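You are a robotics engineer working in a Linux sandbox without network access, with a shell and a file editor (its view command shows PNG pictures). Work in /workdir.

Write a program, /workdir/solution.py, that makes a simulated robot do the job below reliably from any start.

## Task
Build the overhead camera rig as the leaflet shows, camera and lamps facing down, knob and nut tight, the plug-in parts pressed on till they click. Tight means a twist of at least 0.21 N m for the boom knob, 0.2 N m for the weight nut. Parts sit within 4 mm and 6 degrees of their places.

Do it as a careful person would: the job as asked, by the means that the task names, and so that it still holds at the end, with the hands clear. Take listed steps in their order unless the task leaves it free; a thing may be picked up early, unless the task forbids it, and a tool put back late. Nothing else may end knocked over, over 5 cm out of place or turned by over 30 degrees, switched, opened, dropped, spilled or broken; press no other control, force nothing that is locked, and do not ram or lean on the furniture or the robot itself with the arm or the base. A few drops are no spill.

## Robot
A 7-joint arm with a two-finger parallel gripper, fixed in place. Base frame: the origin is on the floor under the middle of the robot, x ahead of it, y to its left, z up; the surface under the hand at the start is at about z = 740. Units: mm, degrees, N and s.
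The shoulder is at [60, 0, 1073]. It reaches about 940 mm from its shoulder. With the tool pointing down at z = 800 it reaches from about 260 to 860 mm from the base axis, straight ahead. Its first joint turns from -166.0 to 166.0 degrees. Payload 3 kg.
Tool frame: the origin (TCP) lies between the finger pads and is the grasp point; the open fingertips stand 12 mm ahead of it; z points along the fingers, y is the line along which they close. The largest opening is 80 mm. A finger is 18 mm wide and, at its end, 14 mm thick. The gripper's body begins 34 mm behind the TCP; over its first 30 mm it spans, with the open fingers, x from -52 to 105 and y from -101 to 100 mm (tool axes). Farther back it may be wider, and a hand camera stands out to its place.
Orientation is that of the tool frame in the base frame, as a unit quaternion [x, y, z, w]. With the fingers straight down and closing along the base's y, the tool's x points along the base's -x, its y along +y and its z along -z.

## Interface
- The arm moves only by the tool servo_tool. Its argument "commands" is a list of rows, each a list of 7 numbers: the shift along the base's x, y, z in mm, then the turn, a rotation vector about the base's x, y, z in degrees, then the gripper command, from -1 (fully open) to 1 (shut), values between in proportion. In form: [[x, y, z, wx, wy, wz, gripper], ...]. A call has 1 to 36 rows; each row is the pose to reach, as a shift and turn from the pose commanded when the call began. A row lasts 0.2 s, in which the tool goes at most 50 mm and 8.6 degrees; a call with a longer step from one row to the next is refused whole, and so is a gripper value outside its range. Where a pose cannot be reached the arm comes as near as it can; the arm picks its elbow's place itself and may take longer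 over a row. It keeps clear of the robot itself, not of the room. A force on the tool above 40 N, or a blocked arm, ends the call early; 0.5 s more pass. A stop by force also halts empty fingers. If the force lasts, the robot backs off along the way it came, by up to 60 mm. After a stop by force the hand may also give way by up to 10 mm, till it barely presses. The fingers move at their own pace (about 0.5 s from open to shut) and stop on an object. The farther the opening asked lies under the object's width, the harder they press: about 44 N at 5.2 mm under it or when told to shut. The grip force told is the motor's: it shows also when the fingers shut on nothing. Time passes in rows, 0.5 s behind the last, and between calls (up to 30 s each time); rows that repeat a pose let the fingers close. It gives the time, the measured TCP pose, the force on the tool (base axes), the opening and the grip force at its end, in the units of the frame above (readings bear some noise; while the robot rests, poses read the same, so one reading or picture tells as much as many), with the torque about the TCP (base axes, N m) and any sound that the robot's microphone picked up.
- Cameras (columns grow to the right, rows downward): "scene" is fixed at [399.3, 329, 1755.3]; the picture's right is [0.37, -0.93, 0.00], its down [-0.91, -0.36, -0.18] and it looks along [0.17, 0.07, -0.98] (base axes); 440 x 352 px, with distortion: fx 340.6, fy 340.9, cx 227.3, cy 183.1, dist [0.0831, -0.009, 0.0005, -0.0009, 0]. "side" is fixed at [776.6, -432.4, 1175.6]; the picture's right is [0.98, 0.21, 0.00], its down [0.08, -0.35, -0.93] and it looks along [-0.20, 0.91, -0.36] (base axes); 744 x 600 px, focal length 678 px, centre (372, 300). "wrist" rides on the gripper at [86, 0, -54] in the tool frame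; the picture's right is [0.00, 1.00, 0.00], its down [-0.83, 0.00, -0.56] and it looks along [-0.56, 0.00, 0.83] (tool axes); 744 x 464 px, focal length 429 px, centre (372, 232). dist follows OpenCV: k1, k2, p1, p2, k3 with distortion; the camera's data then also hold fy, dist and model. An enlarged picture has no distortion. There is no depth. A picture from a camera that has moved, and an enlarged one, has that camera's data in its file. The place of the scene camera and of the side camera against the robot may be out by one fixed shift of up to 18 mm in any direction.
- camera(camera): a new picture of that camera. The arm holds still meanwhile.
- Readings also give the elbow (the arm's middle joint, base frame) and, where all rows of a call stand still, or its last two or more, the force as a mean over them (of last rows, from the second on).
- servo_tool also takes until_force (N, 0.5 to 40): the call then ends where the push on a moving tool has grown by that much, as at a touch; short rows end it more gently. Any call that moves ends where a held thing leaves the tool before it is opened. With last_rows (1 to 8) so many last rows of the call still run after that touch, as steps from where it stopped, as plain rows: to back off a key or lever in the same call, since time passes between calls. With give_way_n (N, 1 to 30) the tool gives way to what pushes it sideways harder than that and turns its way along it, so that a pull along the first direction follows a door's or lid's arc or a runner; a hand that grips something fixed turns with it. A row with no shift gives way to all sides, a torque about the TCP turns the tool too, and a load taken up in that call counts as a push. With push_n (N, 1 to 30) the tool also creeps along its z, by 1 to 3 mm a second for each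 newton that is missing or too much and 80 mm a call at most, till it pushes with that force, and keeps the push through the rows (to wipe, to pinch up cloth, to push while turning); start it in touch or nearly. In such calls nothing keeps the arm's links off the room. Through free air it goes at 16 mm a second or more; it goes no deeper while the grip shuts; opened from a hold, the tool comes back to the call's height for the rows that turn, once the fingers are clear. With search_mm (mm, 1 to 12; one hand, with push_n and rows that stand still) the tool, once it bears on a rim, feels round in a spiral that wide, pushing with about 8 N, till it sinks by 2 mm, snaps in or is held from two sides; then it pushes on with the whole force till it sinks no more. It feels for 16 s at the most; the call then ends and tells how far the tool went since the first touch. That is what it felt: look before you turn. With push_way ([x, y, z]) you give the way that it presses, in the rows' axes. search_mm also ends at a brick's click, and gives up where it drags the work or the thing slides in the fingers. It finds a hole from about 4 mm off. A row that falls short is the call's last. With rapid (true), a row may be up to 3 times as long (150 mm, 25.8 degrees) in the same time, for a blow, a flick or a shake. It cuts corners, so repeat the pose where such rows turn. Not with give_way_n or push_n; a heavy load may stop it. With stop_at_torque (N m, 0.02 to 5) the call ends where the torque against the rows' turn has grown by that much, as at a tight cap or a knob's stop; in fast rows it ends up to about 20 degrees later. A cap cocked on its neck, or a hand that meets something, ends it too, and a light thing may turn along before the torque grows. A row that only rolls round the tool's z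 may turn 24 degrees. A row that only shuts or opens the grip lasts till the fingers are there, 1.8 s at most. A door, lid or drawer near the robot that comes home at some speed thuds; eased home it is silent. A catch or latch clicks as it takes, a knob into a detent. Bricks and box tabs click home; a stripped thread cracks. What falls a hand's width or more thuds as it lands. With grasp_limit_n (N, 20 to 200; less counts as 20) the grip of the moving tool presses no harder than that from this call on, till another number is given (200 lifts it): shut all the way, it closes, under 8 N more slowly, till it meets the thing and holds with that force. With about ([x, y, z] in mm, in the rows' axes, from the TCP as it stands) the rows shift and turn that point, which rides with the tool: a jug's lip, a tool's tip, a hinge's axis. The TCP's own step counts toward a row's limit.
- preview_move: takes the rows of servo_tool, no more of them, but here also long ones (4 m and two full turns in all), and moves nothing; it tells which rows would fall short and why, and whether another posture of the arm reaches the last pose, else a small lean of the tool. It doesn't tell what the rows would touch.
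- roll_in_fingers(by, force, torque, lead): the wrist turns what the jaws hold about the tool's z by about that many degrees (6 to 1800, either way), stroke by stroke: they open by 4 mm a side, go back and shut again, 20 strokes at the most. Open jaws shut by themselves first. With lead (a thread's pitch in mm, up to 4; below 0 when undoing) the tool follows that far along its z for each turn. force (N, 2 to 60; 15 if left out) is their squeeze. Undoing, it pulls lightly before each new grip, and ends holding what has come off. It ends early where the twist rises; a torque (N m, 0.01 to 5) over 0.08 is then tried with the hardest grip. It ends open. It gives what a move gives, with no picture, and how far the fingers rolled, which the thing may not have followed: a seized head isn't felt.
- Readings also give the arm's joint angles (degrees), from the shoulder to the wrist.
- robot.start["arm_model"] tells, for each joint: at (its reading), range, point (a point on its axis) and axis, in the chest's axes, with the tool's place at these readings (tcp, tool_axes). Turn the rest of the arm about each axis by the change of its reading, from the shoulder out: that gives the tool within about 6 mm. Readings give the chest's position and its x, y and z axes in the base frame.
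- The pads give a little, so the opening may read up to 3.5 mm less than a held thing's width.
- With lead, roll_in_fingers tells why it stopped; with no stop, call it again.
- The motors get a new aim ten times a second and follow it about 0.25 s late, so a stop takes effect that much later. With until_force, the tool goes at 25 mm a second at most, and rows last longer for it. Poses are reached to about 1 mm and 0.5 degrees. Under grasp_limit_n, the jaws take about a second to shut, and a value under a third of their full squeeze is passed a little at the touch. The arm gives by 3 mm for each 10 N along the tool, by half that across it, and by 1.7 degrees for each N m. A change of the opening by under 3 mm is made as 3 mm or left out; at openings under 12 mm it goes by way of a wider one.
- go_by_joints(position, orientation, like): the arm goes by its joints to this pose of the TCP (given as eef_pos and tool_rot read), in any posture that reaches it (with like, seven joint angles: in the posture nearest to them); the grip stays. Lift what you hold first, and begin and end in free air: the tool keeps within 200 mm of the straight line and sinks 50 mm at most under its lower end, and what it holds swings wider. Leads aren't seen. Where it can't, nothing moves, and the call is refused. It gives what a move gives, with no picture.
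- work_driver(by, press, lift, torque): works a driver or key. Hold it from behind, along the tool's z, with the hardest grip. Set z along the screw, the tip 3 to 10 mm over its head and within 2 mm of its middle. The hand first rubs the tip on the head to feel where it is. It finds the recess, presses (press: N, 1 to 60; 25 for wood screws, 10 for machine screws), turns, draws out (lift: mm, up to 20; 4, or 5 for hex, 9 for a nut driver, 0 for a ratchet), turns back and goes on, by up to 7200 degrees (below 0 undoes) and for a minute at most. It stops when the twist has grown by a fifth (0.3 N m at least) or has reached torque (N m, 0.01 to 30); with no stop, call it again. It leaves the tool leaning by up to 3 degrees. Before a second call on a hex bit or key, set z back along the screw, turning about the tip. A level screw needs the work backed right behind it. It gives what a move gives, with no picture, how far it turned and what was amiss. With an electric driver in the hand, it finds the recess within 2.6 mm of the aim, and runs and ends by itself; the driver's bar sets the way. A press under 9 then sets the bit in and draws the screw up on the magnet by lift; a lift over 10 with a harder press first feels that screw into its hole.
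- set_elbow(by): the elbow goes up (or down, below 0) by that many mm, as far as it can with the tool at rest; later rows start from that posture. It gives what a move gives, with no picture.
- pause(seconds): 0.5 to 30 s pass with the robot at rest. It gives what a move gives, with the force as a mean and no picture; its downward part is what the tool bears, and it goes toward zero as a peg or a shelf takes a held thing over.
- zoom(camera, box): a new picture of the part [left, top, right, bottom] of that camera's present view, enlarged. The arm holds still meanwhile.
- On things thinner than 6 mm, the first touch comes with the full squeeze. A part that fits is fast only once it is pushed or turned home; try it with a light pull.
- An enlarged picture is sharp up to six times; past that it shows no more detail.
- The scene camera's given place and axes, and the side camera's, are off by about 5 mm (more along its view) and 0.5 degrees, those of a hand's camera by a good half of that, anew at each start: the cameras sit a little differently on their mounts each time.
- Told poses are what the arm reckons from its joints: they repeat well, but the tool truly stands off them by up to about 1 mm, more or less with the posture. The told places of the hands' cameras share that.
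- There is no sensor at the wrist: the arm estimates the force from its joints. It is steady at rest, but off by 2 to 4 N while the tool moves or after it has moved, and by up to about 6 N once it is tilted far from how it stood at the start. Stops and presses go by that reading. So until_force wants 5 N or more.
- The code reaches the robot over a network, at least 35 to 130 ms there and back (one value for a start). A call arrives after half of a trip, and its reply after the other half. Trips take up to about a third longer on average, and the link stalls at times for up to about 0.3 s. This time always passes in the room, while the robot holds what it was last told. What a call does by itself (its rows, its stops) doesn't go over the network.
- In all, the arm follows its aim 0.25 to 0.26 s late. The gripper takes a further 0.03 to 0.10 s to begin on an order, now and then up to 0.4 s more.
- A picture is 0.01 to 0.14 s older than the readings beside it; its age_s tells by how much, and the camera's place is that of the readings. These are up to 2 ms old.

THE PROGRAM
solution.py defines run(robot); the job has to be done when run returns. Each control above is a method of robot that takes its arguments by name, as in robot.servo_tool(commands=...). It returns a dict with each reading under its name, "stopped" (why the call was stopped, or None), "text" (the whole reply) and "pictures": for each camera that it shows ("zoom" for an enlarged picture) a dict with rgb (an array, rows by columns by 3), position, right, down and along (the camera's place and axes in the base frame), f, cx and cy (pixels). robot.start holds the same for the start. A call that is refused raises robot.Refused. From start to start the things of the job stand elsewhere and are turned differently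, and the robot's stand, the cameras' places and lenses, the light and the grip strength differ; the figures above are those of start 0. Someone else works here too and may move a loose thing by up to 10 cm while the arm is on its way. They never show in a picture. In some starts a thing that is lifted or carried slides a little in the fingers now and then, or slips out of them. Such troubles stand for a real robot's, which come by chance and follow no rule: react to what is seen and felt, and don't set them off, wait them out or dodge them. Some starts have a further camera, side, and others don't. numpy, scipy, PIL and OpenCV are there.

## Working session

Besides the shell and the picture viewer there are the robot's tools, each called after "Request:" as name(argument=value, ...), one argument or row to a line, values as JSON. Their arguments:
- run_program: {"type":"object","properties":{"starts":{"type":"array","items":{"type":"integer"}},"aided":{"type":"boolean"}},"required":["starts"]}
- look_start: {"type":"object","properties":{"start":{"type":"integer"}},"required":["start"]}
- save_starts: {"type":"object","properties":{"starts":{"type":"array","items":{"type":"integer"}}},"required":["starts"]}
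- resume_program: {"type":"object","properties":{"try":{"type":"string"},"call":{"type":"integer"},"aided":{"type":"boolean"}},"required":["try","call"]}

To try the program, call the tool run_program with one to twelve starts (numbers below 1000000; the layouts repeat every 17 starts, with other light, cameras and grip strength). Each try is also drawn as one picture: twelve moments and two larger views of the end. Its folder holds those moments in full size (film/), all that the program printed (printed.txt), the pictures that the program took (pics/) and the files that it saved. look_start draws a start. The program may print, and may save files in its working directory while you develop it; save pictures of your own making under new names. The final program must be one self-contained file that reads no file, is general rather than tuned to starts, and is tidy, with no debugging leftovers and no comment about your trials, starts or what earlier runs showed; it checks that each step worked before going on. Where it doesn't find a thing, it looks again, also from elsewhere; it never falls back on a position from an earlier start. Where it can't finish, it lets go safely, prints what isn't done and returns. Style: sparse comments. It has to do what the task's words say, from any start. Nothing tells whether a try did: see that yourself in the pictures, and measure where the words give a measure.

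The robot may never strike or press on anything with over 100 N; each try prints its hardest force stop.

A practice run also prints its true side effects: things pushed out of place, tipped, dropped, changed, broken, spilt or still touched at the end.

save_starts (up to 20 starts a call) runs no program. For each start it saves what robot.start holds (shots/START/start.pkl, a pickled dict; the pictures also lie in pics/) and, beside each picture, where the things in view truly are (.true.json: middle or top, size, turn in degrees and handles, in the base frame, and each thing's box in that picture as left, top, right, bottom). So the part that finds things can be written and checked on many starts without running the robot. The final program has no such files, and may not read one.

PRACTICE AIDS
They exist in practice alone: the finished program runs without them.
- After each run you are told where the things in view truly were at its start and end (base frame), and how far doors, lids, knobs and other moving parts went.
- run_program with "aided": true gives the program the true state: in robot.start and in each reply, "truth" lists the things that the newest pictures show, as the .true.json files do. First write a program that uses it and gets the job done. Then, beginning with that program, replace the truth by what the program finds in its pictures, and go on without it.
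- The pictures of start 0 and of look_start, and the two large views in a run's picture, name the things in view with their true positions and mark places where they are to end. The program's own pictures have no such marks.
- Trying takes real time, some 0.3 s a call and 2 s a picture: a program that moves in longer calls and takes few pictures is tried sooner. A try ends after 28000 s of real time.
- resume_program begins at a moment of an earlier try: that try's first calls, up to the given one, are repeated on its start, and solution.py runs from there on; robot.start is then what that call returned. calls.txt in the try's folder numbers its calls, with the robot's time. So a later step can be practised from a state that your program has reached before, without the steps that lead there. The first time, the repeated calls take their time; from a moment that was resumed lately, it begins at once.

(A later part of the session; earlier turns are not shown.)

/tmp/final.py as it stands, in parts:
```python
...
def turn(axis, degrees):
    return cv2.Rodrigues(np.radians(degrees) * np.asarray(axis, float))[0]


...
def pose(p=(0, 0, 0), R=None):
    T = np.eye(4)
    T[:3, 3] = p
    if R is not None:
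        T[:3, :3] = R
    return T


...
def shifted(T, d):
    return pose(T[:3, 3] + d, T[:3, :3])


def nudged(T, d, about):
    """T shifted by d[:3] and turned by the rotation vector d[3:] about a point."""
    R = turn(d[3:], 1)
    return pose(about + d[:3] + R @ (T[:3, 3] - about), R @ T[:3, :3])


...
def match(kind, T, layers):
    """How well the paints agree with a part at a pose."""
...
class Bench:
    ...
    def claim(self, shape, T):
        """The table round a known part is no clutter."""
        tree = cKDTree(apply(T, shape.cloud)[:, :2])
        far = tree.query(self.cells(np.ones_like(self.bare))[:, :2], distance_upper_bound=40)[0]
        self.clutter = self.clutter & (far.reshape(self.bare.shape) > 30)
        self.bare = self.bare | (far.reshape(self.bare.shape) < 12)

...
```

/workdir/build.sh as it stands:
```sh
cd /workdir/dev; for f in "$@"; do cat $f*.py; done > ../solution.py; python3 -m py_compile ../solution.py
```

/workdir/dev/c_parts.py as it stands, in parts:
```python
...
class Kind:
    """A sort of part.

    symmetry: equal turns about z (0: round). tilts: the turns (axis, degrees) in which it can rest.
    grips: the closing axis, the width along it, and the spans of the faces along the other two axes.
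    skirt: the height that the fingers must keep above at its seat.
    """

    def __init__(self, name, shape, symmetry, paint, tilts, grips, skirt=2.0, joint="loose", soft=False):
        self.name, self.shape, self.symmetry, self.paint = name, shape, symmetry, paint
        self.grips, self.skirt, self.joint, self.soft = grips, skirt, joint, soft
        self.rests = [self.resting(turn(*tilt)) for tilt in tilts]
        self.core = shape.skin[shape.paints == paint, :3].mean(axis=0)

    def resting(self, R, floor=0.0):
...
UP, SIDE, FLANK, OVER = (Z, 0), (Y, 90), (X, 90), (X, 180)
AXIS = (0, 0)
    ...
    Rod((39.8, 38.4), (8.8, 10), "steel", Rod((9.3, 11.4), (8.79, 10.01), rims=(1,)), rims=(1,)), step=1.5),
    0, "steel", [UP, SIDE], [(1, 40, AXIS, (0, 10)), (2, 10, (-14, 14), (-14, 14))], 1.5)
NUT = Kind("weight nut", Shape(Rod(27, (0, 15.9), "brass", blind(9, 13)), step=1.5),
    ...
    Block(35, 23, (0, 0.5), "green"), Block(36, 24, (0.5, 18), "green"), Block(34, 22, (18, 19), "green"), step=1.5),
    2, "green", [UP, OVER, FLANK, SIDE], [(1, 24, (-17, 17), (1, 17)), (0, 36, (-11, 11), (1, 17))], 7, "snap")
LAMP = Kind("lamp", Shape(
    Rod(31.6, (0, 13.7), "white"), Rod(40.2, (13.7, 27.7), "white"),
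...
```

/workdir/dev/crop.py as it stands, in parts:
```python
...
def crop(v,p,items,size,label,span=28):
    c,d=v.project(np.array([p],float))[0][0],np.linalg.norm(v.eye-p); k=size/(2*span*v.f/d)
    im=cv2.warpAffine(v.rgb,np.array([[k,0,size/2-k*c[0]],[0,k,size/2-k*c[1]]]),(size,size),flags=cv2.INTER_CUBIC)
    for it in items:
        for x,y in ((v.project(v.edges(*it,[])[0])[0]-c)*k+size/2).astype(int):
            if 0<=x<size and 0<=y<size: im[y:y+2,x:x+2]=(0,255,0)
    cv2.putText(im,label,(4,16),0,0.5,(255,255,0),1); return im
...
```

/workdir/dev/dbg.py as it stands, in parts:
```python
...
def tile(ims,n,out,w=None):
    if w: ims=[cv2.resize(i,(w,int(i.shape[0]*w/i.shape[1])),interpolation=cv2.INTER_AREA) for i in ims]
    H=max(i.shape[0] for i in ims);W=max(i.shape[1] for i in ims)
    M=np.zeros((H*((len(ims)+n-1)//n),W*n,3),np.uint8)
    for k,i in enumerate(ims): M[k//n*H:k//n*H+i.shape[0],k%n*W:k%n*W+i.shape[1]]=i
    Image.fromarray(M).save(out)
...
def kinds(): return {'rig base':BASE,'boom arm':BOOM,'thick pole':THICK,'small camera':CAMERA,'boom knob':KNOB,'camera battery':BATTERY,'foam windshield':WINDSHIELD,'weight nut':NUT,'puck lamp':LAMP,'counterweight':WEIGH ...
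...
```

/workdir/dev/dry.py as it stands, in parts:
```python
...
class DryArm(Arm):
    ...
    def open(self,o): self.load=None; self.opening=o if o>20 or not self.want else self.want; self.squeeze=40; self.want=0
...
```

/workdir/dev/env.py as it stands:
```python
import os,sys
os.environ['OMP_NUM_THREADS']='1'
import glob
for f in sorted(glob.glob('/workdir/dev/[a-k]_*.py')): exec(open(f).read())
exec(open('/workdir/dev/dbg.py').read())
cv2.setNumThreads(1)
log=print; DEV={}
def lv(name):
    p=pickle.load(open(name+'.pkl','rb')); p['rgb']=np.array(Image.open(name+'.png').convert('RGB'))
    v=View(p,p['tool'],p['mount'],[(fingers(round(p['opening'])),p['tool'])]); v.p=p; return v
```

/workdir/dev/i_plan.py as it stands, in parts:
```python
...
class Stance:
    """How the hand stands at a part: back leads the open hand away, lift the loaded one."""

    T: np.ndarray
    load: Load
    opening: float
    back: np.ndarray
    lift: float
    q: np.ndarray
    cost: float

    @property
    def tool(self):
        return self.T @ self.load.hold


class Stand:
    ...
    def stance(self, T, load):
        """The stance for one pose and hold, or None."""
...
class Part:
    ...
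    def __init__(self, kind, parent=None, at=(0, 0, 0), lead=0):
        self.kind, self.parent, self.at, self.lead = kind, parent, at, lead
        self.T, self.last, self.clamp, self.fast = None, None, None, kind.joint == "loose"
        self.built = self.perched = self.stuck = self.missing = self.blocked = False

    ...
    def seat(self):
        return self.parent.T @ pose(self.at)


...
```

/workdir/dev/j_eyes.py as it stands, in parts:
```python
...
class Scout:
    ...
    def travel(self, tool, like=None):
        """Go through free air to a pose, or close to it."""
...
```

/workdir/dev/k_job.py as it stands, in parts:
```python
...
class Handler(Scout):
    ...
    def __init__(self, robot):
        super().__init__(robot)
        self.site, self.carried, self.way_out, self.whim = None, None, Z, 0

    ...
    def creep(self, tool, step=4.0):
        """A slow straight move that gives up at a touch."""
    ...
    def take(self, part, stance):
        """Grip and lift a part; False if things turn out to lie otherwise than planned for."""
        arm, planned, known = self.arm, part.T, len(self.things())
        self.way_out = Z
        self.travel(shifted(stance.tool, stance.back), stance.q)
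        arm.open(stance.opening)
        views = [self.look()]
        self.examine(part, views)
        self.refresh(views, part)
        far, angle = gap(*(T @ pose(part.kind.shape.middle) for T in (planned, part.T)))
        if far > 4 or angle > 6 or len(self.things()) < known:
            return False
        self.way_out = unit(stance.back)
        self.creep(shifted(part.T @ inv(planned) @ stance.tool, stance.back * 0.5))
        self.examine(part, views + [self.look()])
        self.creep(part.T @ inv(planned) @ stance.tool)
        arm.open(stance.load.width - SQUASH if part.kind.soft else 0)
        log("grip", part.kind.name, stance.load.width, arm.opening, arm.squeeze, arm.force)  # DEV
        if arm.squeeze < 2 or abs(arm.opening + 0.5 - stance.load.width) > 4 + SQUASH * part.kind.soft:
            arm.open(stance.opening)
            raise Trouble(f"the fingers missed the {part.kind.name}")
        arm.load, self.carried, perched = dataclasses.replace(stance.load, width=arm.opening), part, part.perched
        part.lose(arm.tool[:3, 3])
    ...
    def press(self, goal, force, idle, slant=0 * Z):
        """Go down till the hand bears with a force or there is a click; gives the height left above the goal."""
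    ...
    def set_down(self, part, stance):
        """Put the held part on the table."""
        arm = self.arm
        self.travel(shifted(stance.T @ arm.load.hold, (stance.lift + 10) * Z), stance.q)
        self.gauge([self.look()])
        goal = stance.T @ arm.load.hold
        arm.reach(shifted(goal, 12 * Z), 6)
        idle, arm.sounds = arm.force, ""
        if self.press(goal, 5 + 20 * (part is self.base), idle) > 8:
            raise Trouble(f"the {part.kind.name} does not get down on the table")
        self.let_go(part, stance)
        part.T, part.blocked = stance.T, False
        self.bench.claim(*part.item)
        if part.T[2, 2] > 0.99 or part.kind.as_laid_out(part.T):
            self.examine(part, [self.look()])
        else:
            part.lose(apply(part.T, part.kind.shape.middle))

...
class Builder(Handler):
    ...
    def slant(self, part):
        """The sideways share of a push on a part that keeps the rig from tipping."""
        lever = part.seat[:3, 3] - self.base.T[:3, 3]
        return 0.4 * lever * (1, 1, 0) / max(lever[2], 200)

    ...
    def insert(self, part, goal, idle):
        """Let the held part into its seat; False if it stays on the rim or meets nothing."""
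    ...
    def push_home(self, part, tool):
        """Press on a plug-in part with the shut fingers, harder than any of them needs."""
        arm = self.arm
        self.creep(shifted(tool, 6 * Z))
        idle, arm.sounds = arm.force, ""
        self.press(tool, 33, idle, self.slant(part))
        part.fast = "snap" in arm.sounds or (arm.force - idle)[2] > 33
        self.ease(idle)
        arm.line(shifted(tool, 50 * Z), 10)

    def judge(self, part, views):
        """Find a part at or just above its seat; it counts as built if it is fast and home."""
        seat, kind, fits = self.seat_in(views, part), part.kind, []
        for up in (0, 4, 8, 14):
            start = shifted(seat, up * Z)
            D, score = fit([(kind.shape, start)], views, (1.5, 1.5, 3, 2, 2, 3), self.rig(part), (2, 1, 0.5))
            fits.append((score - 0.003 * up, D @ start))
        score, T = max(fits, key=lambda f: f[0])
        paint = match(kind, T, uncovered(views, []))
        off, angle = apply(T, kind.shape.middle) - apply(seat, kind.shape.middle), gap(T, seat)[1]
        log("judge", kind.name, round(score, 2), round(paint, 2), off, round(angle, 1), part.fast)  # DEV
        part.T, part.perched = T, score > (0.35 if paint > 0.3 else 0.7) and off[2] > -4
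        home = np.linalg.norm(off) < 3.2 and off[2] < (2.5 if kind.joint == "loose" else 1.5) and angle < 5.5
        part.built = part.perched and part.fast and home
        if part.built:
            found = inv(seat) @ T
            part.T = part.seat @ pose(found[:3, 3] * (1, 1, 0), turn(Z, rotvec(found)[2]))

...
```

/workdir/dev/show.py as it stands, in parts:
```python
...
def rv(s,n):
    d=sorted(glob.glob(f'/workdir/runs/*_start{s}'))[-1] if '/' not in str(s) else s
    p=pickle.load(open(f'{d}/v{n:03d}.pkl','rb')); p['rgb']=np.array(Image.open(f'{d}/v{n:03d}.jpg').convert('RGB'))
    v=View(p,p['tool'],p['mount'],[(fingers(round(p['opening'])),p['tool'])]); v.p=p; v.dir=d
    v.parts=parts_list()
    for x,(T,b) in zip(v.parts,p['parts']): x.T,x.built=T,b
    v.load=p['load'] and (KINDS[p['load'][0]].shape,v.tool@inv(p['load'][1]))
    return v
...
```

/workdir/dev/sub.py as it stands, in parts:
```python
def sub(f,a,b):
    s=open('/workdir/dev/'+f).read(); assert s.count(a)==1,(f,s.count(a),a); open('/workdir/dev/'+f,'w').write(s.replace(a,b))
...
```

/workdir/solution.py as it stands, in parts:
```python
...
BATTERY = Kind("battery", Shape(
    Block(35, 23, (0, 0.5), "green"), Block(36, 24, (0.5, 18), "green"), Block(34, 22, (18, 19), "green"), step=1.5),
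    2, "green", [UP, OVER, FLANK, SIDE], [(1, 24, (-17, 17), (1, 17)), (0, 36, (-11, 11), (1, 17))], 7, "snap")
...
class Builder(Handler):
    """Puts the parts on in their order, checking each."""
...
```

View /tmp/m.png

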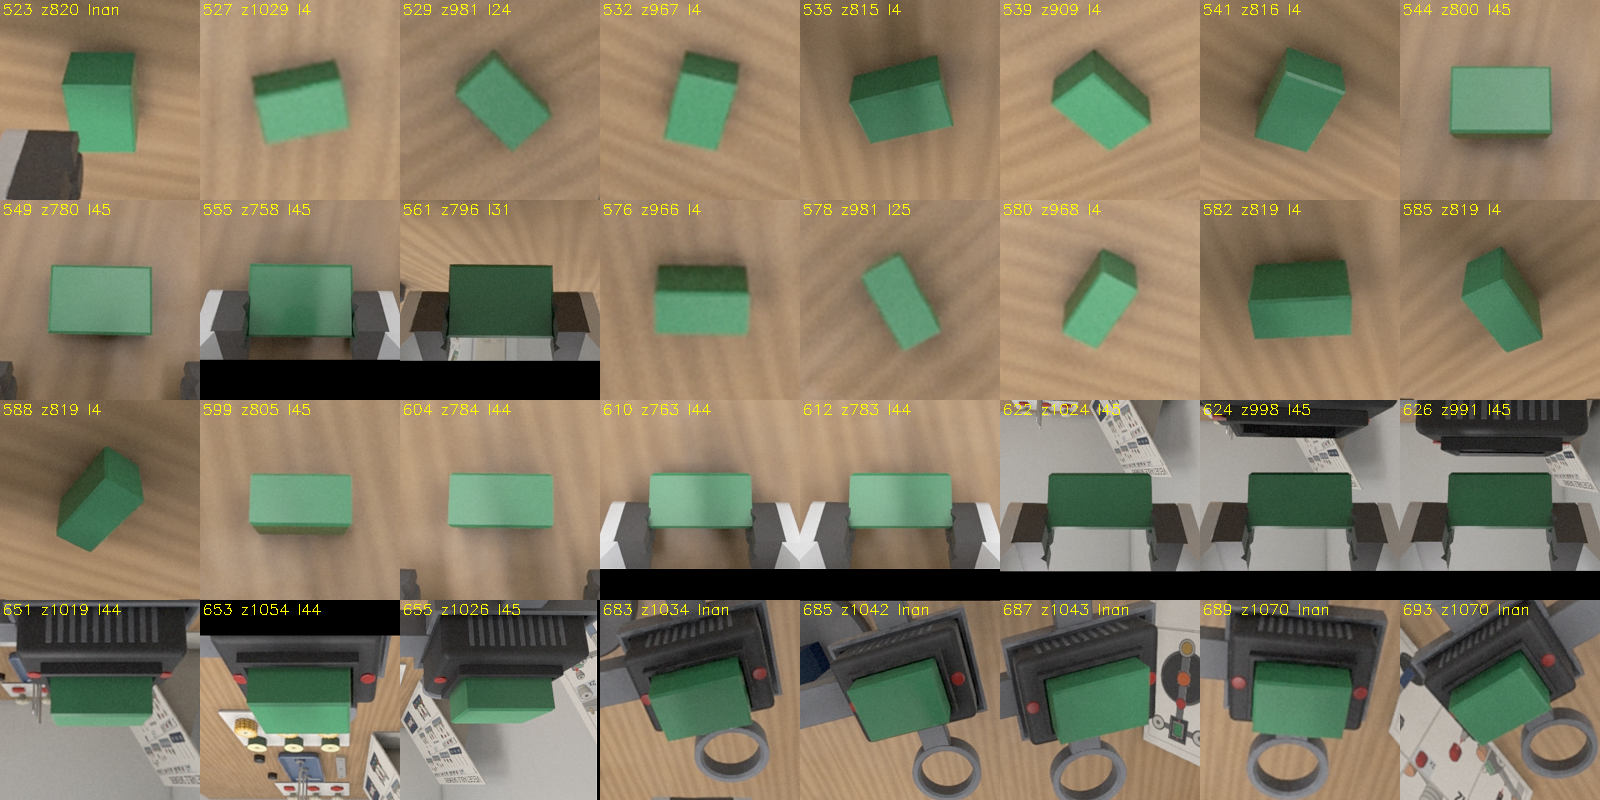

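```bash
cd /workdir; grep -n "def attitude" -B1 -A32 dev/g_find.py; grep -H "study battery\|study counterweight" runs/0[2-4]*/log.txt | cut -c6-140 | sed 's/log.txt//' | head -70
```

```text
121-
122:def attitude(kind, guess, views, others):
123-    """The pose of a part that may lie in any way near a guess, and the share of its edges that agree."""
124-    shape, layers = kind.shape, uncovered(views, others)
125-    middle, slack = apply(guess, shape.middle), (4, 4, 4, 12, 12, 12)
126-    turns = [turn(Z, yaw) @ rest[:3, :3] for rest in kind.rests for yaw in range(0, 360, 20)]
127-    turns += list(Rotation.random(300 if kind.symmetry else 80, 0).as_matrix())
128-    poses = [guess] + [pose(middle - R @ shape.middle, R) for R in turns]
129-    for sigmas, keep in (((4, 2), 24), ((2, 1, 0.5), 6)):
130-        fits = [(*fit([(shape, T)], views, slack, others, sigmas), T) for T in poses]
131-        poses = [D @ T for D, _, T in sorted(fits, key=lambda f: -f[1])[:keep]]
132-    flips = [nudged(np.eye(4), np.r_[0, 0, 0, 180 * axis], shape.size[2] / 2 * Z) for axis in (0 * X, X)]
133-    found = []
134-    for T in (kind.settled(T @ flip) for T in poses for flip in flips):
135-        D, edge = fit([(shape, T)], views, (1, 1, 1, 0.1, 0.1, 2), others, (1, 0.5, 0.3))
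136-        bore = bore_shows(kind, D @ T, views, others) if kind.joint == "screw" else 0
137-        mark = evidence(kind, D @ T, views, others) * (0.5 + match(kind, D @ T, layers)) * (1 + 0.4 * np.sign(bore))
138-        found.append((mark, D @ T, edge))
139-    DEV["found"] = found  # DEV
140-    return max(found, key=lambda f: f[0])[1:]
141-
142-
143-def nearest_alike(kind, T, like):
144-    """Among the poses that look the same as T, the one turned least from another."""
145-    M = T[:3, :3].T @ like[:3, :3]
146-    angle, step = np.degrees(np.arctan2(M[1, 0] - M[0, 1], M[0, 0] + M[1, 1])), 360 / (kind.symmetry or 3600)
147-    return T @ pose(R=turn(Z, step * round(angle / step)))
027_start110/:1116|126 study counterweight 0.45 [-0. -0.  1.] -0.2 [ 239.5 -384.7  745.2]
027_start110/:1168|133 study counterweight 0.58 [ 0. -0.  1.] -0.1 [ 294.5 -460.1  745.3]
027_start119/:1546|158 study battery 0.65 [-0. -1. -0.] -0.3 [450.7 194.3 752. ]
027_start120/:818|82 study counterweight 0.63 [0. 0. 1.] -0.0 [422.3 503.3 745.8]
027_start120/:1027|111 study counterweight 0.61 [0. 0. 1.] -0.1 [431.8 587.9 745.7]
027_start123/:1227|138 study counterweight 0.58 [ 0. -0.  1.] 0.2 [453.6  74.7 745.3]
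027_start125/:609|60 study counterweight 0.58 [-0. -0.  1.] -0.2 [713.1 -65.9 745.1]
027_start127/:918|95 study counterweight 0.67 [0. 0. 1.] 0.6 [ 431.8 -480.3  745.7]
027_start127/:978|104 study counterweight 0.61 [-0. -0.  1.] 0.8 [ 430.4 -480.8  745.9]
027_start127/:1099|124 study counterweight 0.59 [ 0. -0.  1.] 0.4 [ 254.2 -432.2  745.5]
027_start127/:1632|178 study battery 0.66 [ 0. -0.  1.] 0.4 [ 126.2 -781.6  750. ]
027_start128/:940|92 study counterweight 0.64 [0. 0. 1.] -0.2 [654.1 -85.9 744.8]
027_start129/:1548|167 study battery 0.58 [0. 1. 0.] 0.2 [ 556.1 -255.4  752.2]
027_start129/:1640|177 study battery 0.59 [0. 1. 0.] -0.8 [ 394.8 -474.3  751.2]
029_start137/:1296|127 study battery 0.65 [-0.  0. -1.] -0.9 [424.9 255.9 748.6]
029_start137/:1389|137 study battery 0.51 [-0. -1.  0.] -0.5 [361.2 387.7 751.5]
029_start143/:877|83 study counterweight 0.68 [ 0. -0. -1.] -0.8 [372.1 286.3 744.4]
029_start143/:1012|99 study counterweight 0.58 [-0. -0.  1.] -0.7 [337.9 311.6 744.2]
029_start147/:639|58 study counterweight 0.55 [0. 0. 1.] -0.1 [ 469.7 -145.1  745. ]
029_start150/:778|80 study counterweight 0.55 [ 0. -0.  1.] -0.4 [ 791.2 -111.2  745.7]
030_start168/:662|66 study counterweight 0.65 [ 0. -0. -1.] -1.4 [567.9  40.3 744. ]
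030_start168/:882|95 study counterweight 0.56 [-0. -0.  1.] -0.2 [505.2 101.5 744.9]
030_start168/:942|104 study counterweight 0.54 [ 0. -0.  1.] -0.4 [506.4 101.6 744.7]
039_start175/:308|45 study battery 0.64 [-0. -0.  1.] -0.5 [ 557.  -408.7  748.7]
```

```bash
cd /workdir && grep -H "press 33" runs/0[2-4]*/log.txt | cut -c6-140 | sed 's/log.txt//' | head -40; cat dev/crop.py; cat dev/x_drop.py
```

```text
027_start123/:1699|179 press 33 [-4.2 -0.1 24.8] [ 0.4 -0.3 -3. ] snap
"""crop.py ncols size start:view[:x,y,z|:partindex] ... : enlarged crops round a point, with overlay unless view ends in r"""
__name__='x'; exec(open('/workdir/dev/show.py').read())
def crop(v,p,items,size,label,span=28):
    c,d=v.project(np.array([p],float))[0][0],np.linalg.norm(v.eye-p); k=size/(2*span*v.f/d)
    im=cv2.warpAffine(v.rgb,np.array([[k,0,size/2-k*c[0]],[0,k,size/2-k*c[1]]]),(size,size),flags=cv2.INTER_CUBIC)
    for it in items:
        for x,y in ((v.project(v.edges(*it,[])[0])[0]-c)*k+size/2).astype(int):
            if 0<=x<size and 0<=y<size: im[y:y+2,x:x+2]=(0,255,0)
    cv2.putText(im,label,(4,16),0,0.5,(255,255,0),1); return im
if len(sys.argv)>3:
    ims=[]
    for a in sys.argv[3:]:
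        s,ns,w=a.split(':')
        for n in ns.split(','):
            v=rv(s,int(n.strip('r'))); part=None if ',' in w else v.parts[int(w)]
            p=apply(part.T,part.kind.shape.middle) if part else np.array(w.split(','),float)
            ims.append(crop(v,p,[part.item] if part and 'r' not in n else [],int(sys.argv[2]),f'{s}:{n}'))
    tile(ims,int(sys.argv[1]),'/tmp/m.png',int(sys.argv[2]))


_fetch, _call = Builder.fetch, Arm.call
DROP = dict(rng=None, seen=set(), armed=False)
def fetch(self, part):
    DROP["rng"] = DROP["rng"] or np.random.default_rng(int(abs(self.arm.mount[0, 3]) * 1000 + abs(self.base.T[0, 3])))
    stance = _fetch(self, part)
    if stance and part not in DROP["seen"]:
        DROP["seen"].add(part); DROP["armed"] = DROP["rng"].random() < 0.3
    return stance
def call(self, control, **a):
    if DROP["armed"] and self.load and control == "servo_tool" and len(a["commands"]) > 5:
        rng, rows = DROP["rng"], a["commands"]; k = int(rng.integers(2, min(len(rows), 18)))
        a["commands"] = rows[:k] + [r[:6] + [max(1 - (self.opening + 12) / 40, -1)] for r in (rows + rows[-1:] * 3)[k:k + 3]]
        name, self.load, DROP["armed"] = self.load.kind.name, None, False
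        _call(self, control, **a); self.shift()
        raise Trouble(f"TEST DROP {name}")
    return _call(self, control, **a)
Builder.fetch, Arm.call = fetch, call
```

```bash
cd /workdir && for r in 029_start143 030_start168 029_start137; do echo == $r; grep -E "TROUBLE|study|aside|fetch (counter|batt)|judge (counter|batt)|snap" runs/$r/log.txt | cut -c1-130 | awk -F'|' '$1>600' | head -24; done; cat > /tmp/cw.py <<'EOF'
import sys; sys.argv=sys.argv[:1]
exec(open('/workdir/dev/crop.py').read()); log=lambda *a:None
ims=[]
for d,ns,p in [('029_start143',(81,82,83,84,85),(372.1,286.3,745)),('029_start143',(97,98,99,100,101),(337.9,311.6,745)),('030_start168',(64,65,66,67,68),(567.9,40.3,745)),('030_start168',(93,94,95,96,97),(505.2,101.5,745)),('029_start147',(56,57,58,59,60),(469.7,-145.1,745))]:
    for n in ns: ims.append(crop(rv('/workdir/runs/'+d,n),np.array(p),[],260,f'{d[-3:]}:{n}',26))
tile(ims,5,'/tmp/m.png',260)
EOF
python3 /tmp/cw.py
```

```text
== 029_start143
716|64 fetch counterweight [(np.float64(2.0), 0), (np.float64(1.3), 0)] [ 0.   0.  13.5]
780|74 judge counterweight 0.83 0.94 [-0.7 -0.2  0.9] 0.6 True
780|74 fetch counterweight [(np.float64(3.8), 15), (np.float64(1.0), 15)] [-1.5  0.  16.3]
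833|78 TROUBLE the counterweight slipped out of the fingers [374. 272. 989.] 0.0 33.8
877|83 study counterweight 0.68 [ 0. -0. -1.] -0.8 [372.1 286.3 744.4]
877|83 fetch counterweight [(np.float64(2.4), 15), (np.float64(1.0), 15)] [-1.5  0.  16.3]
940|93 judge counterweight 0.76 0.93 [-0.9 -0.3  1.1] 1.1 True
1012|99 study counterweight 0.58 [-0. -0.  1.] -0.7 [337.9 311.6 744.2]
1012|99 fetch counterweight [(np.float64(2.0), 0), (np.float64(0.9), 0)] [ 0.   0.  13.5]
1083|109 judge counterweight 0.82 0.95 [-0.3 -0.7  0.5] 0.5 True
1391|129 fetch battery [(np.float64(0.0), 0), (np.float64(1.2), 0)] [ 0.   0.  19.8]
1442|136   reply None snap
1442|136 press 31 [-4.1 -2.9 18.4] [1.1 0.6 0.7] snap
1452|139 judge battery 0.75 0.93 [-0.1 -0.   0.5] 0.8 True
1659|166   reply None snap
1659|166 press 31 [-5.9 -0.6 17.6] [-0.8  1.4  0.5] snap
1719|176   reply None snap
1719|176 press 8 [ 1.8 -0.4  5.6] [ 0.3  0.5 -0. ] snap
1719|176 press 31 [ 1.8 -0.4  5.6] [ 0.3  0.5 -0. ] snap
1760|185 judge battery 0.57 0.9 [-0.3  0.3  0.2] 0.8 True
== 030_start168
610|60 TROUBLE the counterweight slipped out of the fingers [566.  39. 773.] 0.0 29.6
662|66 study counterweight 0.65 [ 0. -0. -1.] -1.4 [567.9  40.3 744. ]
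681|69 study lamp 0.66 [-0.  0.  1.] 0.0 [590.8 225.9 755.3]
681|69 fetch counterweight [(np.float64(2.4), 15), (np.float64(0.9), 15)] [-1.5  0.  16.3]
746|79 judge counterweight 0.79 0.85 [-0.1  0.3 -0.3] 1.0 True
746|79 fetch counterweight [(np.float64(2.0), 0), (np.float64(0.8), 0)] [ 0.   0.  13.5]
819|89 judge counterweight 0.8 0.91 [0.2 0.7 0.8] 1.0 True
882|95 study counterweight 0.56 [-0. -0.  1.] -0.2 [505.2 101.5 744.9]
882|95 fetch counterweight [(np.float64(2.0), 0), (np.float64(1.2), 0)] [ 0.   0.  13.5]
911|98 TROUBLE the counterweight slipped out of the fingers [505. 101. 774.] 0.0 28.9
942|104 study counterweight 0.54 [ 0. -0.  1.] -0.4 [506.4 101.6 744.7]
942|104 fetch counterweight [(np.float64(2.0), 0), (np.float64(1.1), 0)] [ 0.   0.  13.5]
1017|114 judge counterweight 0.76 0.98 [ 0.1 -0.5  0.1] 0.4 True
1017|114 aside weight nut [ 475.3 -320.3  740.1] 1 [2.7, 2.5]
1384|139 fetch battery [(np.float64(0.0), 0), (np.float64(0.0), 0)] [ 0.   0.  24.4]
1438|146   reply None snap
1438|146 press 31 [ 0.1  1.7 20.1] [ 0.1  0.7 -0.9] snap
1449|149 judge battery 0.66 0.96 [-0.1 -0.4  1.5] 5.1 True
1643|176   reply None snap
1643|176 press 31 [-4.   2.1 23.4] [-0.8  0.1  1.1] snap
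1707|186   reply None snap
1707|186 press 12 [ 2.5 -0.8  5.2] [1.7 0.3 0.3] snap
1707|186 press 31 [ 2.5 -0.8  5.2] [1.7 0.3 0.3] snap
1728|192 judge battery 0.59 0.87 [ 0.  -0.1  0.1] 2.7 True
== 029_start137
653|58 fetch counterweight [(np.float64(2.0), 0), (np.float64(1.3), 0)] [ 0.   0.  13.5]
720|68 judge counterweight 0.81 0.97 [0.5 0.5 1. ] 0.5 True
720|68 fetch counterweight [(np.float64(2.0), 0), (np.float64(0.9), 0)] [ 0.   0.  13.5]
778|78 judge counterweight 0.76 0.97 [-0.2 -0.7  1.2] 0.7 True
778|78 fetch counterweight [(np.float64(2.0), 0), (np.float64(0.8), 0)] [ 0.   0.  13.5]
834|88 judge counterweight 0.81 0.98 [ 0.6 -0.2  0.7] 1.3 True
864|90 TROUBLE the fingers missed the weight nut [686. 185. 760.] 41.5 0.2
870|91 TROUBLE the weight nut is not where it was [686. 184. 820.] 41.5 0.0
896|96 study weight nut 0.55 [0. 0. 1.] 0.1 [682.1 243.5 748. ]
896|96 aside weight nut [542.1  85.4 740. ] 1 [3.1, 2.5]
1296|127 study battery 0.65 [-0.  0. -1.] -0.9 [424.9 255.9 748.6]
1296|127 aside battery [354.9 391.1 756.2] 0 [1.8, 7.0]
1389|137 study battery 0.51 [-0. -1.  0.] -0.5 [361.2 387.7 751.5]
1389|137 fetch battery [(np.float64(3.1), 45), (np.float64(5.3), 45)] [ 0.  10.8 22.9]
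1447|144   reply None snap
1447|144 press 31 [-0.6  0.  19.2] [-0.3 -0.6  0.2] snap
1457|147 judge battery 0.76 0.7 [-1.  -0.4 -0.1] 1.6 True
1618|164 TROUBLE the lamp does not go in [554. 300. 976.] 38.4 37.5
1713|178   reply None snap
1713|178 press 31 [-2.1  0.3 11.9] [-0.1  0.1  0.6] snap
1798|188   reply None snap
1798|188 press 12 [-4.  -4.1 11.3] [-0.6 -1.3  0.1] snap
1798|188 press 31 [-4.  -4.1 11.3] [-0.6 -1.3  0.1] snap
1826|194 judge battery 0.58 0.91 [ 0.4  0.3 -0.6] 2.0 True
```

View /tmp/m.png

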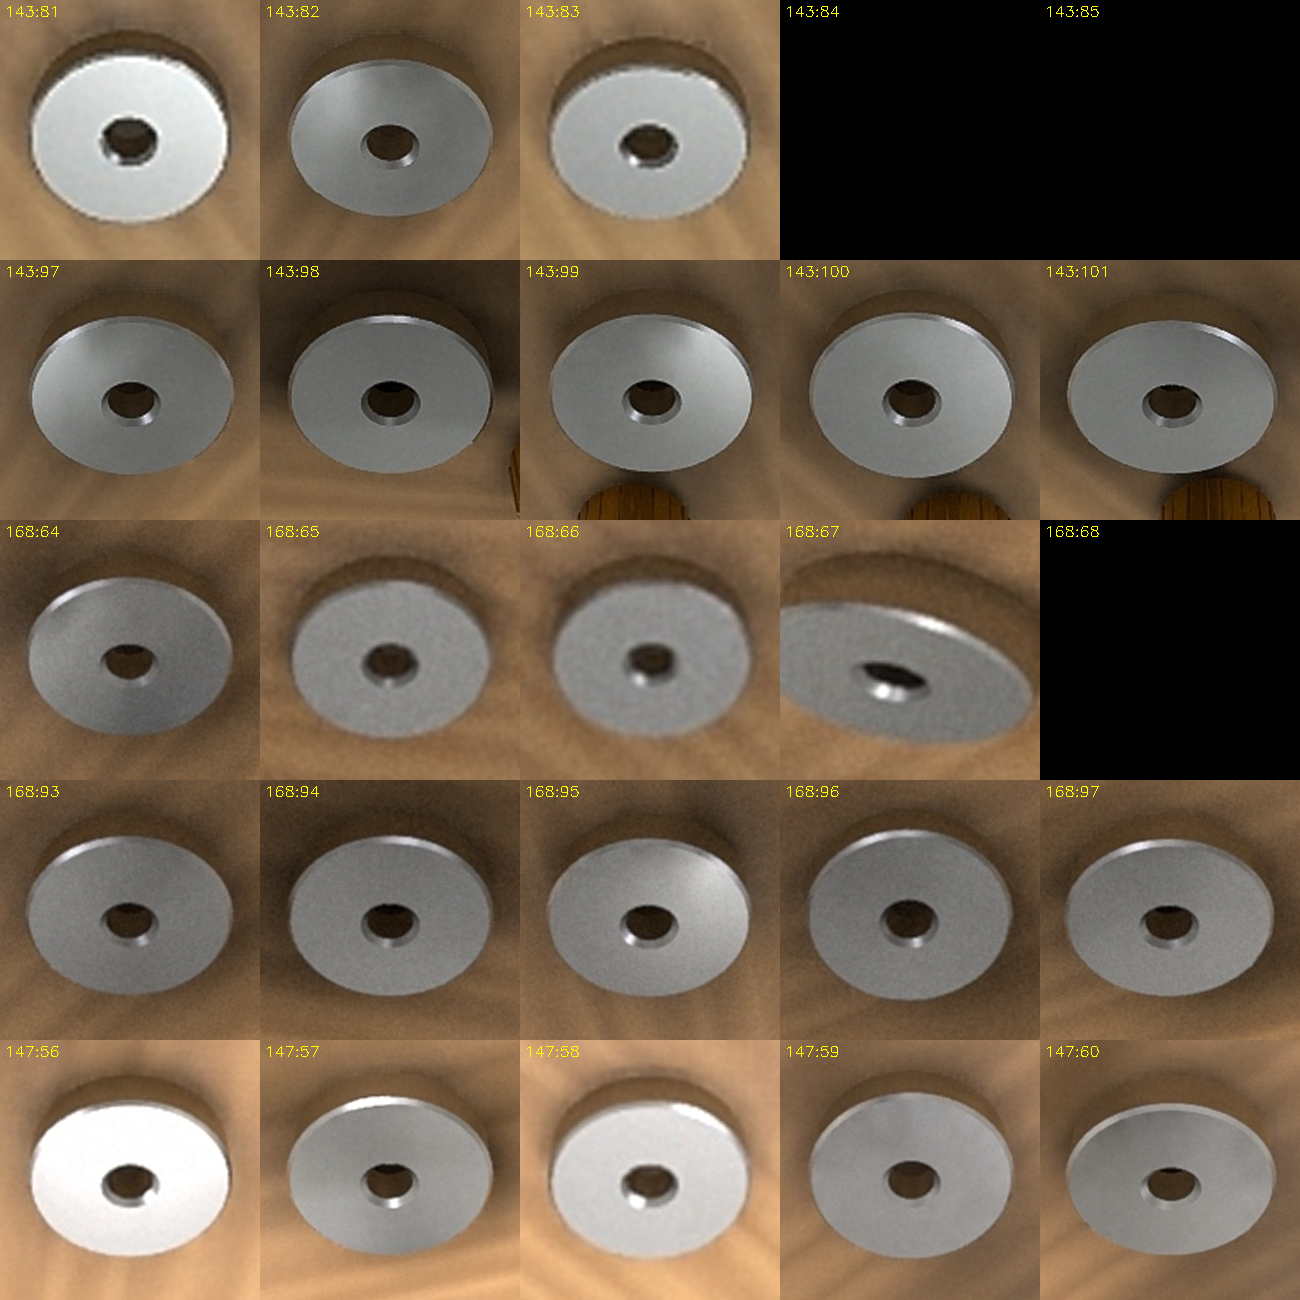

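```bash
cd /workdir && cat > /tmp/cw.py <<'EOF'
import sys,re; sys.argv=sys.argv[:1]
exec(open('/workdir/dev/crop.py').read()); log=lambda *a:None
ims=[]
for f in sorted(glob.glob('/workdir/runs/02[5-9]*/log.txt')):
    L=open(f).read().split('\n'); d=f[:-8]; fell=None
    for l in L:
        m=re.match(r'\d+\|(\d+) TROUBLE (TEST DROP counterweight|the counterweight slipped).*\[(.*?)\]',l)
        if m: fell=m[3].split()[2]
        m=re.match(r'\d+\|(\d+) study counterweight \S+ \[.*?\] \S+ \[(.*?)\]',l)
        if m and fell:
            p=np.array(m[2].split(),float); n=int(m[1])
            vs=[rv(d,k) for k in range(n-2,n+1)]; v=min(vs,key=lambda v:np.linalg.norm(v.eye-p))
            ims.append(crop(v,p,[],260,f'{d[-12:]} from z{fell}',26)); fell=None
M=np.c_[[0,1,0],[-.83,0,-.56],[-.56,0,.83]]
for s,n,in((211,556),(211,598),(211,638),(214,530)):
    fs=sorted(glob.glob(f'/workdir/runs/041_start{s}/pics/*_wrist.png'),key=lambda f:abs(int(f.split('/')[-1].split('_')[0])-n))
    im=np.array(Image.open(fs[0]).convert('RGB'))[190:420,257:487]; im=cv2.resize(im,(260,260),interpolation=cv2.INTER_CUBIC); cv2.putText(im,f'{s}',(4,16),0,0.5,(255,255,0),1); ims.append(im)
tile(ims,5,'/tmp/m.png',260)
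EOF
python3 /tmp/cw.py; grep -n "^def nudged" -A6 dev/a_geom.py
```

```text
45:def nudged(T, d, about):
46-    """T shifted by d[:3] and turned by the rotation vector d[3:] about a point."""
47-    R = turn(d[3:], 1)
48-    return pose(about + d[:3] + R @ (T[:3, 3] - about), R @ T[:3, :3])
49-
50-
51-def gap(A, B):
```

View /tmp/m.png

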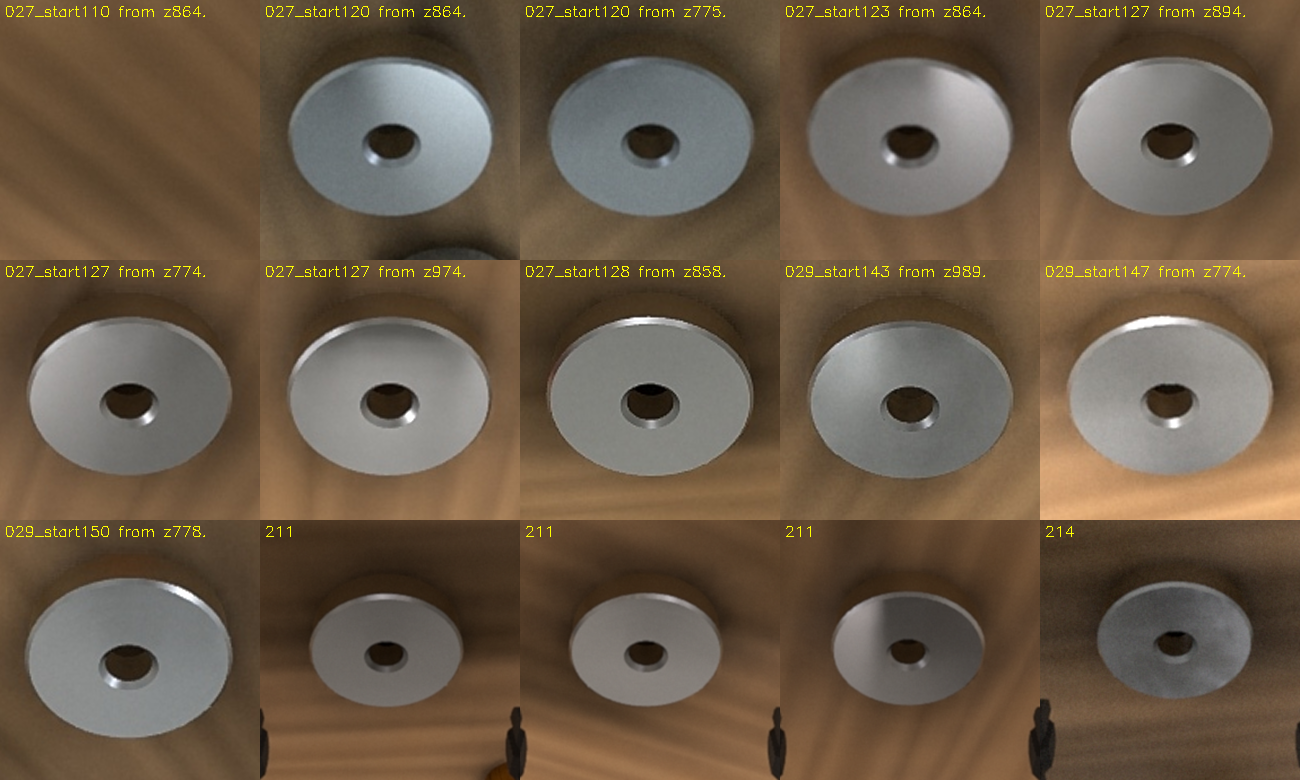

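```bash
cd /workdir && python3 - <<'EOF'
exec(open('dev/sub.py').read())
sub('c_parts.py','''    skirt: the height that the fingers must keep above at its seat.
''','''    skirt: the height that the fingers must keep above at its seat. plain: it looks the same upside down.
''')
sub('c_parts.py','''    def __init__(self, name, shape, symmetry, paint, tilts, grips, skirt=2.0, joint="loose", soft=False):
''','''    def __init__(self, name, shape, symmetry, paint, tilts, grips, skirt=2.0, joint="loose", soft=False, plain=False):
''')
sub('c_parts.py','''        self.grips, self.skirt, self.joint, self.soft = grips, skirt, joint, soft
''','''        self.grips, self.skirt, self.joint, self.soft, self.plain = grips, skirt, joint, soft, plain
        self.flip = pose(shape.size[2] * Z, turn(X, 180))
''')
sub('c_parts.py','''    0, "steel", [UP, SIDE], [(1, 40, AXIS, (0, 10)), (2, 10, (-14, 14), (-14, 14))], 1.5)''',
'''    0, "steel", [UP, SIDE], [(1, 40, AXIS, (0, 10)), (2, 10, (-14, 14), (-14, 14))], 1.5, plain=True)''')
sub('c_parts.py','''    2, "green", [UP, OVER, FLANK, SIDE], [(1, 24, (-17, 17), (1, 17)), (0, 36, (-11, 11), (1, 17))], 7, "snap")''',
'''    2, "green", [UP, OVER, FLANK, SIDE], [(1, 24, (-17, 17), (1, 17)), (0, 36, (-11, 11), (1, 17))],
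    7, "snap", plain=True)''')
sub('g_find.py','''    flips = [nudged(np.eye(4), np.r_[0, 0, 0, 180 * axis], shape.size[2] / 2 * Z) for axis in (0 * X, X)]
''','')
sub('g_find.py','for T in poses for flip in flips):','for T in poses for flip in (np.eye(4), kind.flip)):')
sub('i_plan.py','''        self.T, self.last, self.clamp, self.fast = None, None, None, kind.joint == "loose"
''','''        self.T, self.last, self.clamp, self.up, self.fast = None, None, None, Z, kind.joint == "loose"
''')
sub('i_plan.py','''    @property
    def item(self):''','''    def oriented(self, T):
        """A pose as seen, turned over if the part is plain and its top was last known to point the other way."""
        return T @ self.kind.flip if self.kind.plain and T[:3, 2] @ (self.up + Z / 2) < -0.2 else T

    @property
    def item(self):''')
sub('j_eyes.py','''                return False
        self.bench.claim(*part.item)
''','''                return False
        part.T = part.oriented(part.T)
        self.bench.claim(*part.item)
''')
sub('k_job.py','''        self.way_out = Z
        self.travel(shifted(stance.tool, stance.back), stance.q)
''','''        self.way_out, arm.sounds = Z, ""
        self.travel(shifted(stance.tool, stance.back), stance.q)
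''')
sub('k_job.py','''        part.T, part.blocked = stance.T, False
''','''        part.T, part.up, part.blocked = stance.T, stance.T[:3, 2], False
''')
sub('k_job.py','''        idle, arm.sounds = arm.force, ""
        entered = self.insert(part, goal, idle)
''','''        idle, arm.sounds, part.up = arm.force, "", Z
        entered = self.insert(part, goal, idle)
''')
sub('k_job.py','''        """Press on a plug-in part with the shut fingers, harder than any of them needs."""
        arm = self.arm
        self.creep(shifted(tool, 6 * Z))
        idle, arm.sounds = arm.force, ""
        self.press(tool, 33, idle, self.slant(part))
        part.fast = "snap" in arm.sounds or (arm.force - idle)[2] > 33
''','''        """Press on a plug-in part, harder than any of them needs; a plain one that never clicks is upside down."""
        arm = self.arm
        self.creep(shifted(tool, 6 * Z))
        idle, heard, arm.sounds = arm.force, arm.sounds, ""
        self.press(tool, 33, idle, self.slant(part))
        part.fast = part.fast or "snap" in heard + arm.sounds
        if (arm.force - idle)[2] > 33 and not part.fast:
            part.fast, part.up = (False, -Z) if part.kind.plain else (True, Z)
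''')
sub('k_job.py','''        part.T, part.perched = T, score > (0.35 if paint > 0.3 else 0.7) and off[2] > -4
''','''        part.T, part.perched = part.oriented(T), score > (0.35 if paint > 0.3 else 0.7) and off[2] > -4
''')
EOF
cat > /tmp/t.py <<'EOF'
exec(open('/workdir/dev/env.py').read()); log=lambda *a:None
for k in kinds().values():
    old=nudged(np.eye(4), np.r_[0,0,0,180*X], k.shape.size[2]/2*Z); assert np.allclose(old,k.flip),k.name
print('flips equal')
EOF
python3 /tmp/t.py; grep -n "sounds" dev/[a-k]_*.py | grep -v DEV | cut -c1-150
```

```text
flips equal
dev/f_arm.py:34:        self.robot, self.chain, self.load, self.sounds = robot, Chain(robot.start), None, ""
dev/f_arm.py:44:        self.sounds += str(reply.get("heard", ""))
dev/k_job.py:33:        self.way_out, arm.sounds = Z, ""
dev/k_job.py:69:            if "snap" in arm.sounds or felt[2] > force or left < -4:
dev/k_job.py:100:        idle, arm.sounds = arm.force, ""
dev/k_job.py:280:                idle, arm.sounds = arm.force, ""
dev/k_job.py:379:            if "snap" in arm.sounds or left < within:
dev/k_job.py:380:                return "snap" in arm.sounds or left > -4 or (arm.force - idle)[2] > 4
dev/k_job.py:400:        idle, arm.sounds, part.up = arm.force, "", Z
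dev/k_job.py:404:            part.fast = "snap" in arm.sounds
dev/k_job.py:458:        idle, heard, arm.sounds = arm.force, arm.sounds, ""
dev/k_job.py:460:        part.fast = part.fast or "snap" in heard + arm.sounds
```

```bash
cd /workdir && cat > dev/zz_flip.py <<'EOF'


_advance = Builder.advance
def advance(self, part):
    if part.kind is BATTERY and not DEV.get("flipped"):
        DEV["flipped"] = True; part.T, part.up = part.T @ part.kind.flip, -Z; log("TEST false belief")
    return _advance(self, part)
Builder.advance = advance
EOF
sh build.sh a_ b_ c_ d_k e_ f_ g_ h_ i_ j_ k_ z_d zz_ && tail -8 solution.py | cut -c1-100; sed -i 's/ k_ z_/ k_ z_d/' dev/resume.py
```

```text
_advance = Builder.advance
def advance(self, part):
    if part.kind is BATTERY and not DEV.get("flipped"):
        DEV["flipped"] = True; part.T, part.up = part.T @ part.kind.flip, -Z; log("TEST false belief
    return _advance(self, part)
Builder.advance = advance
```

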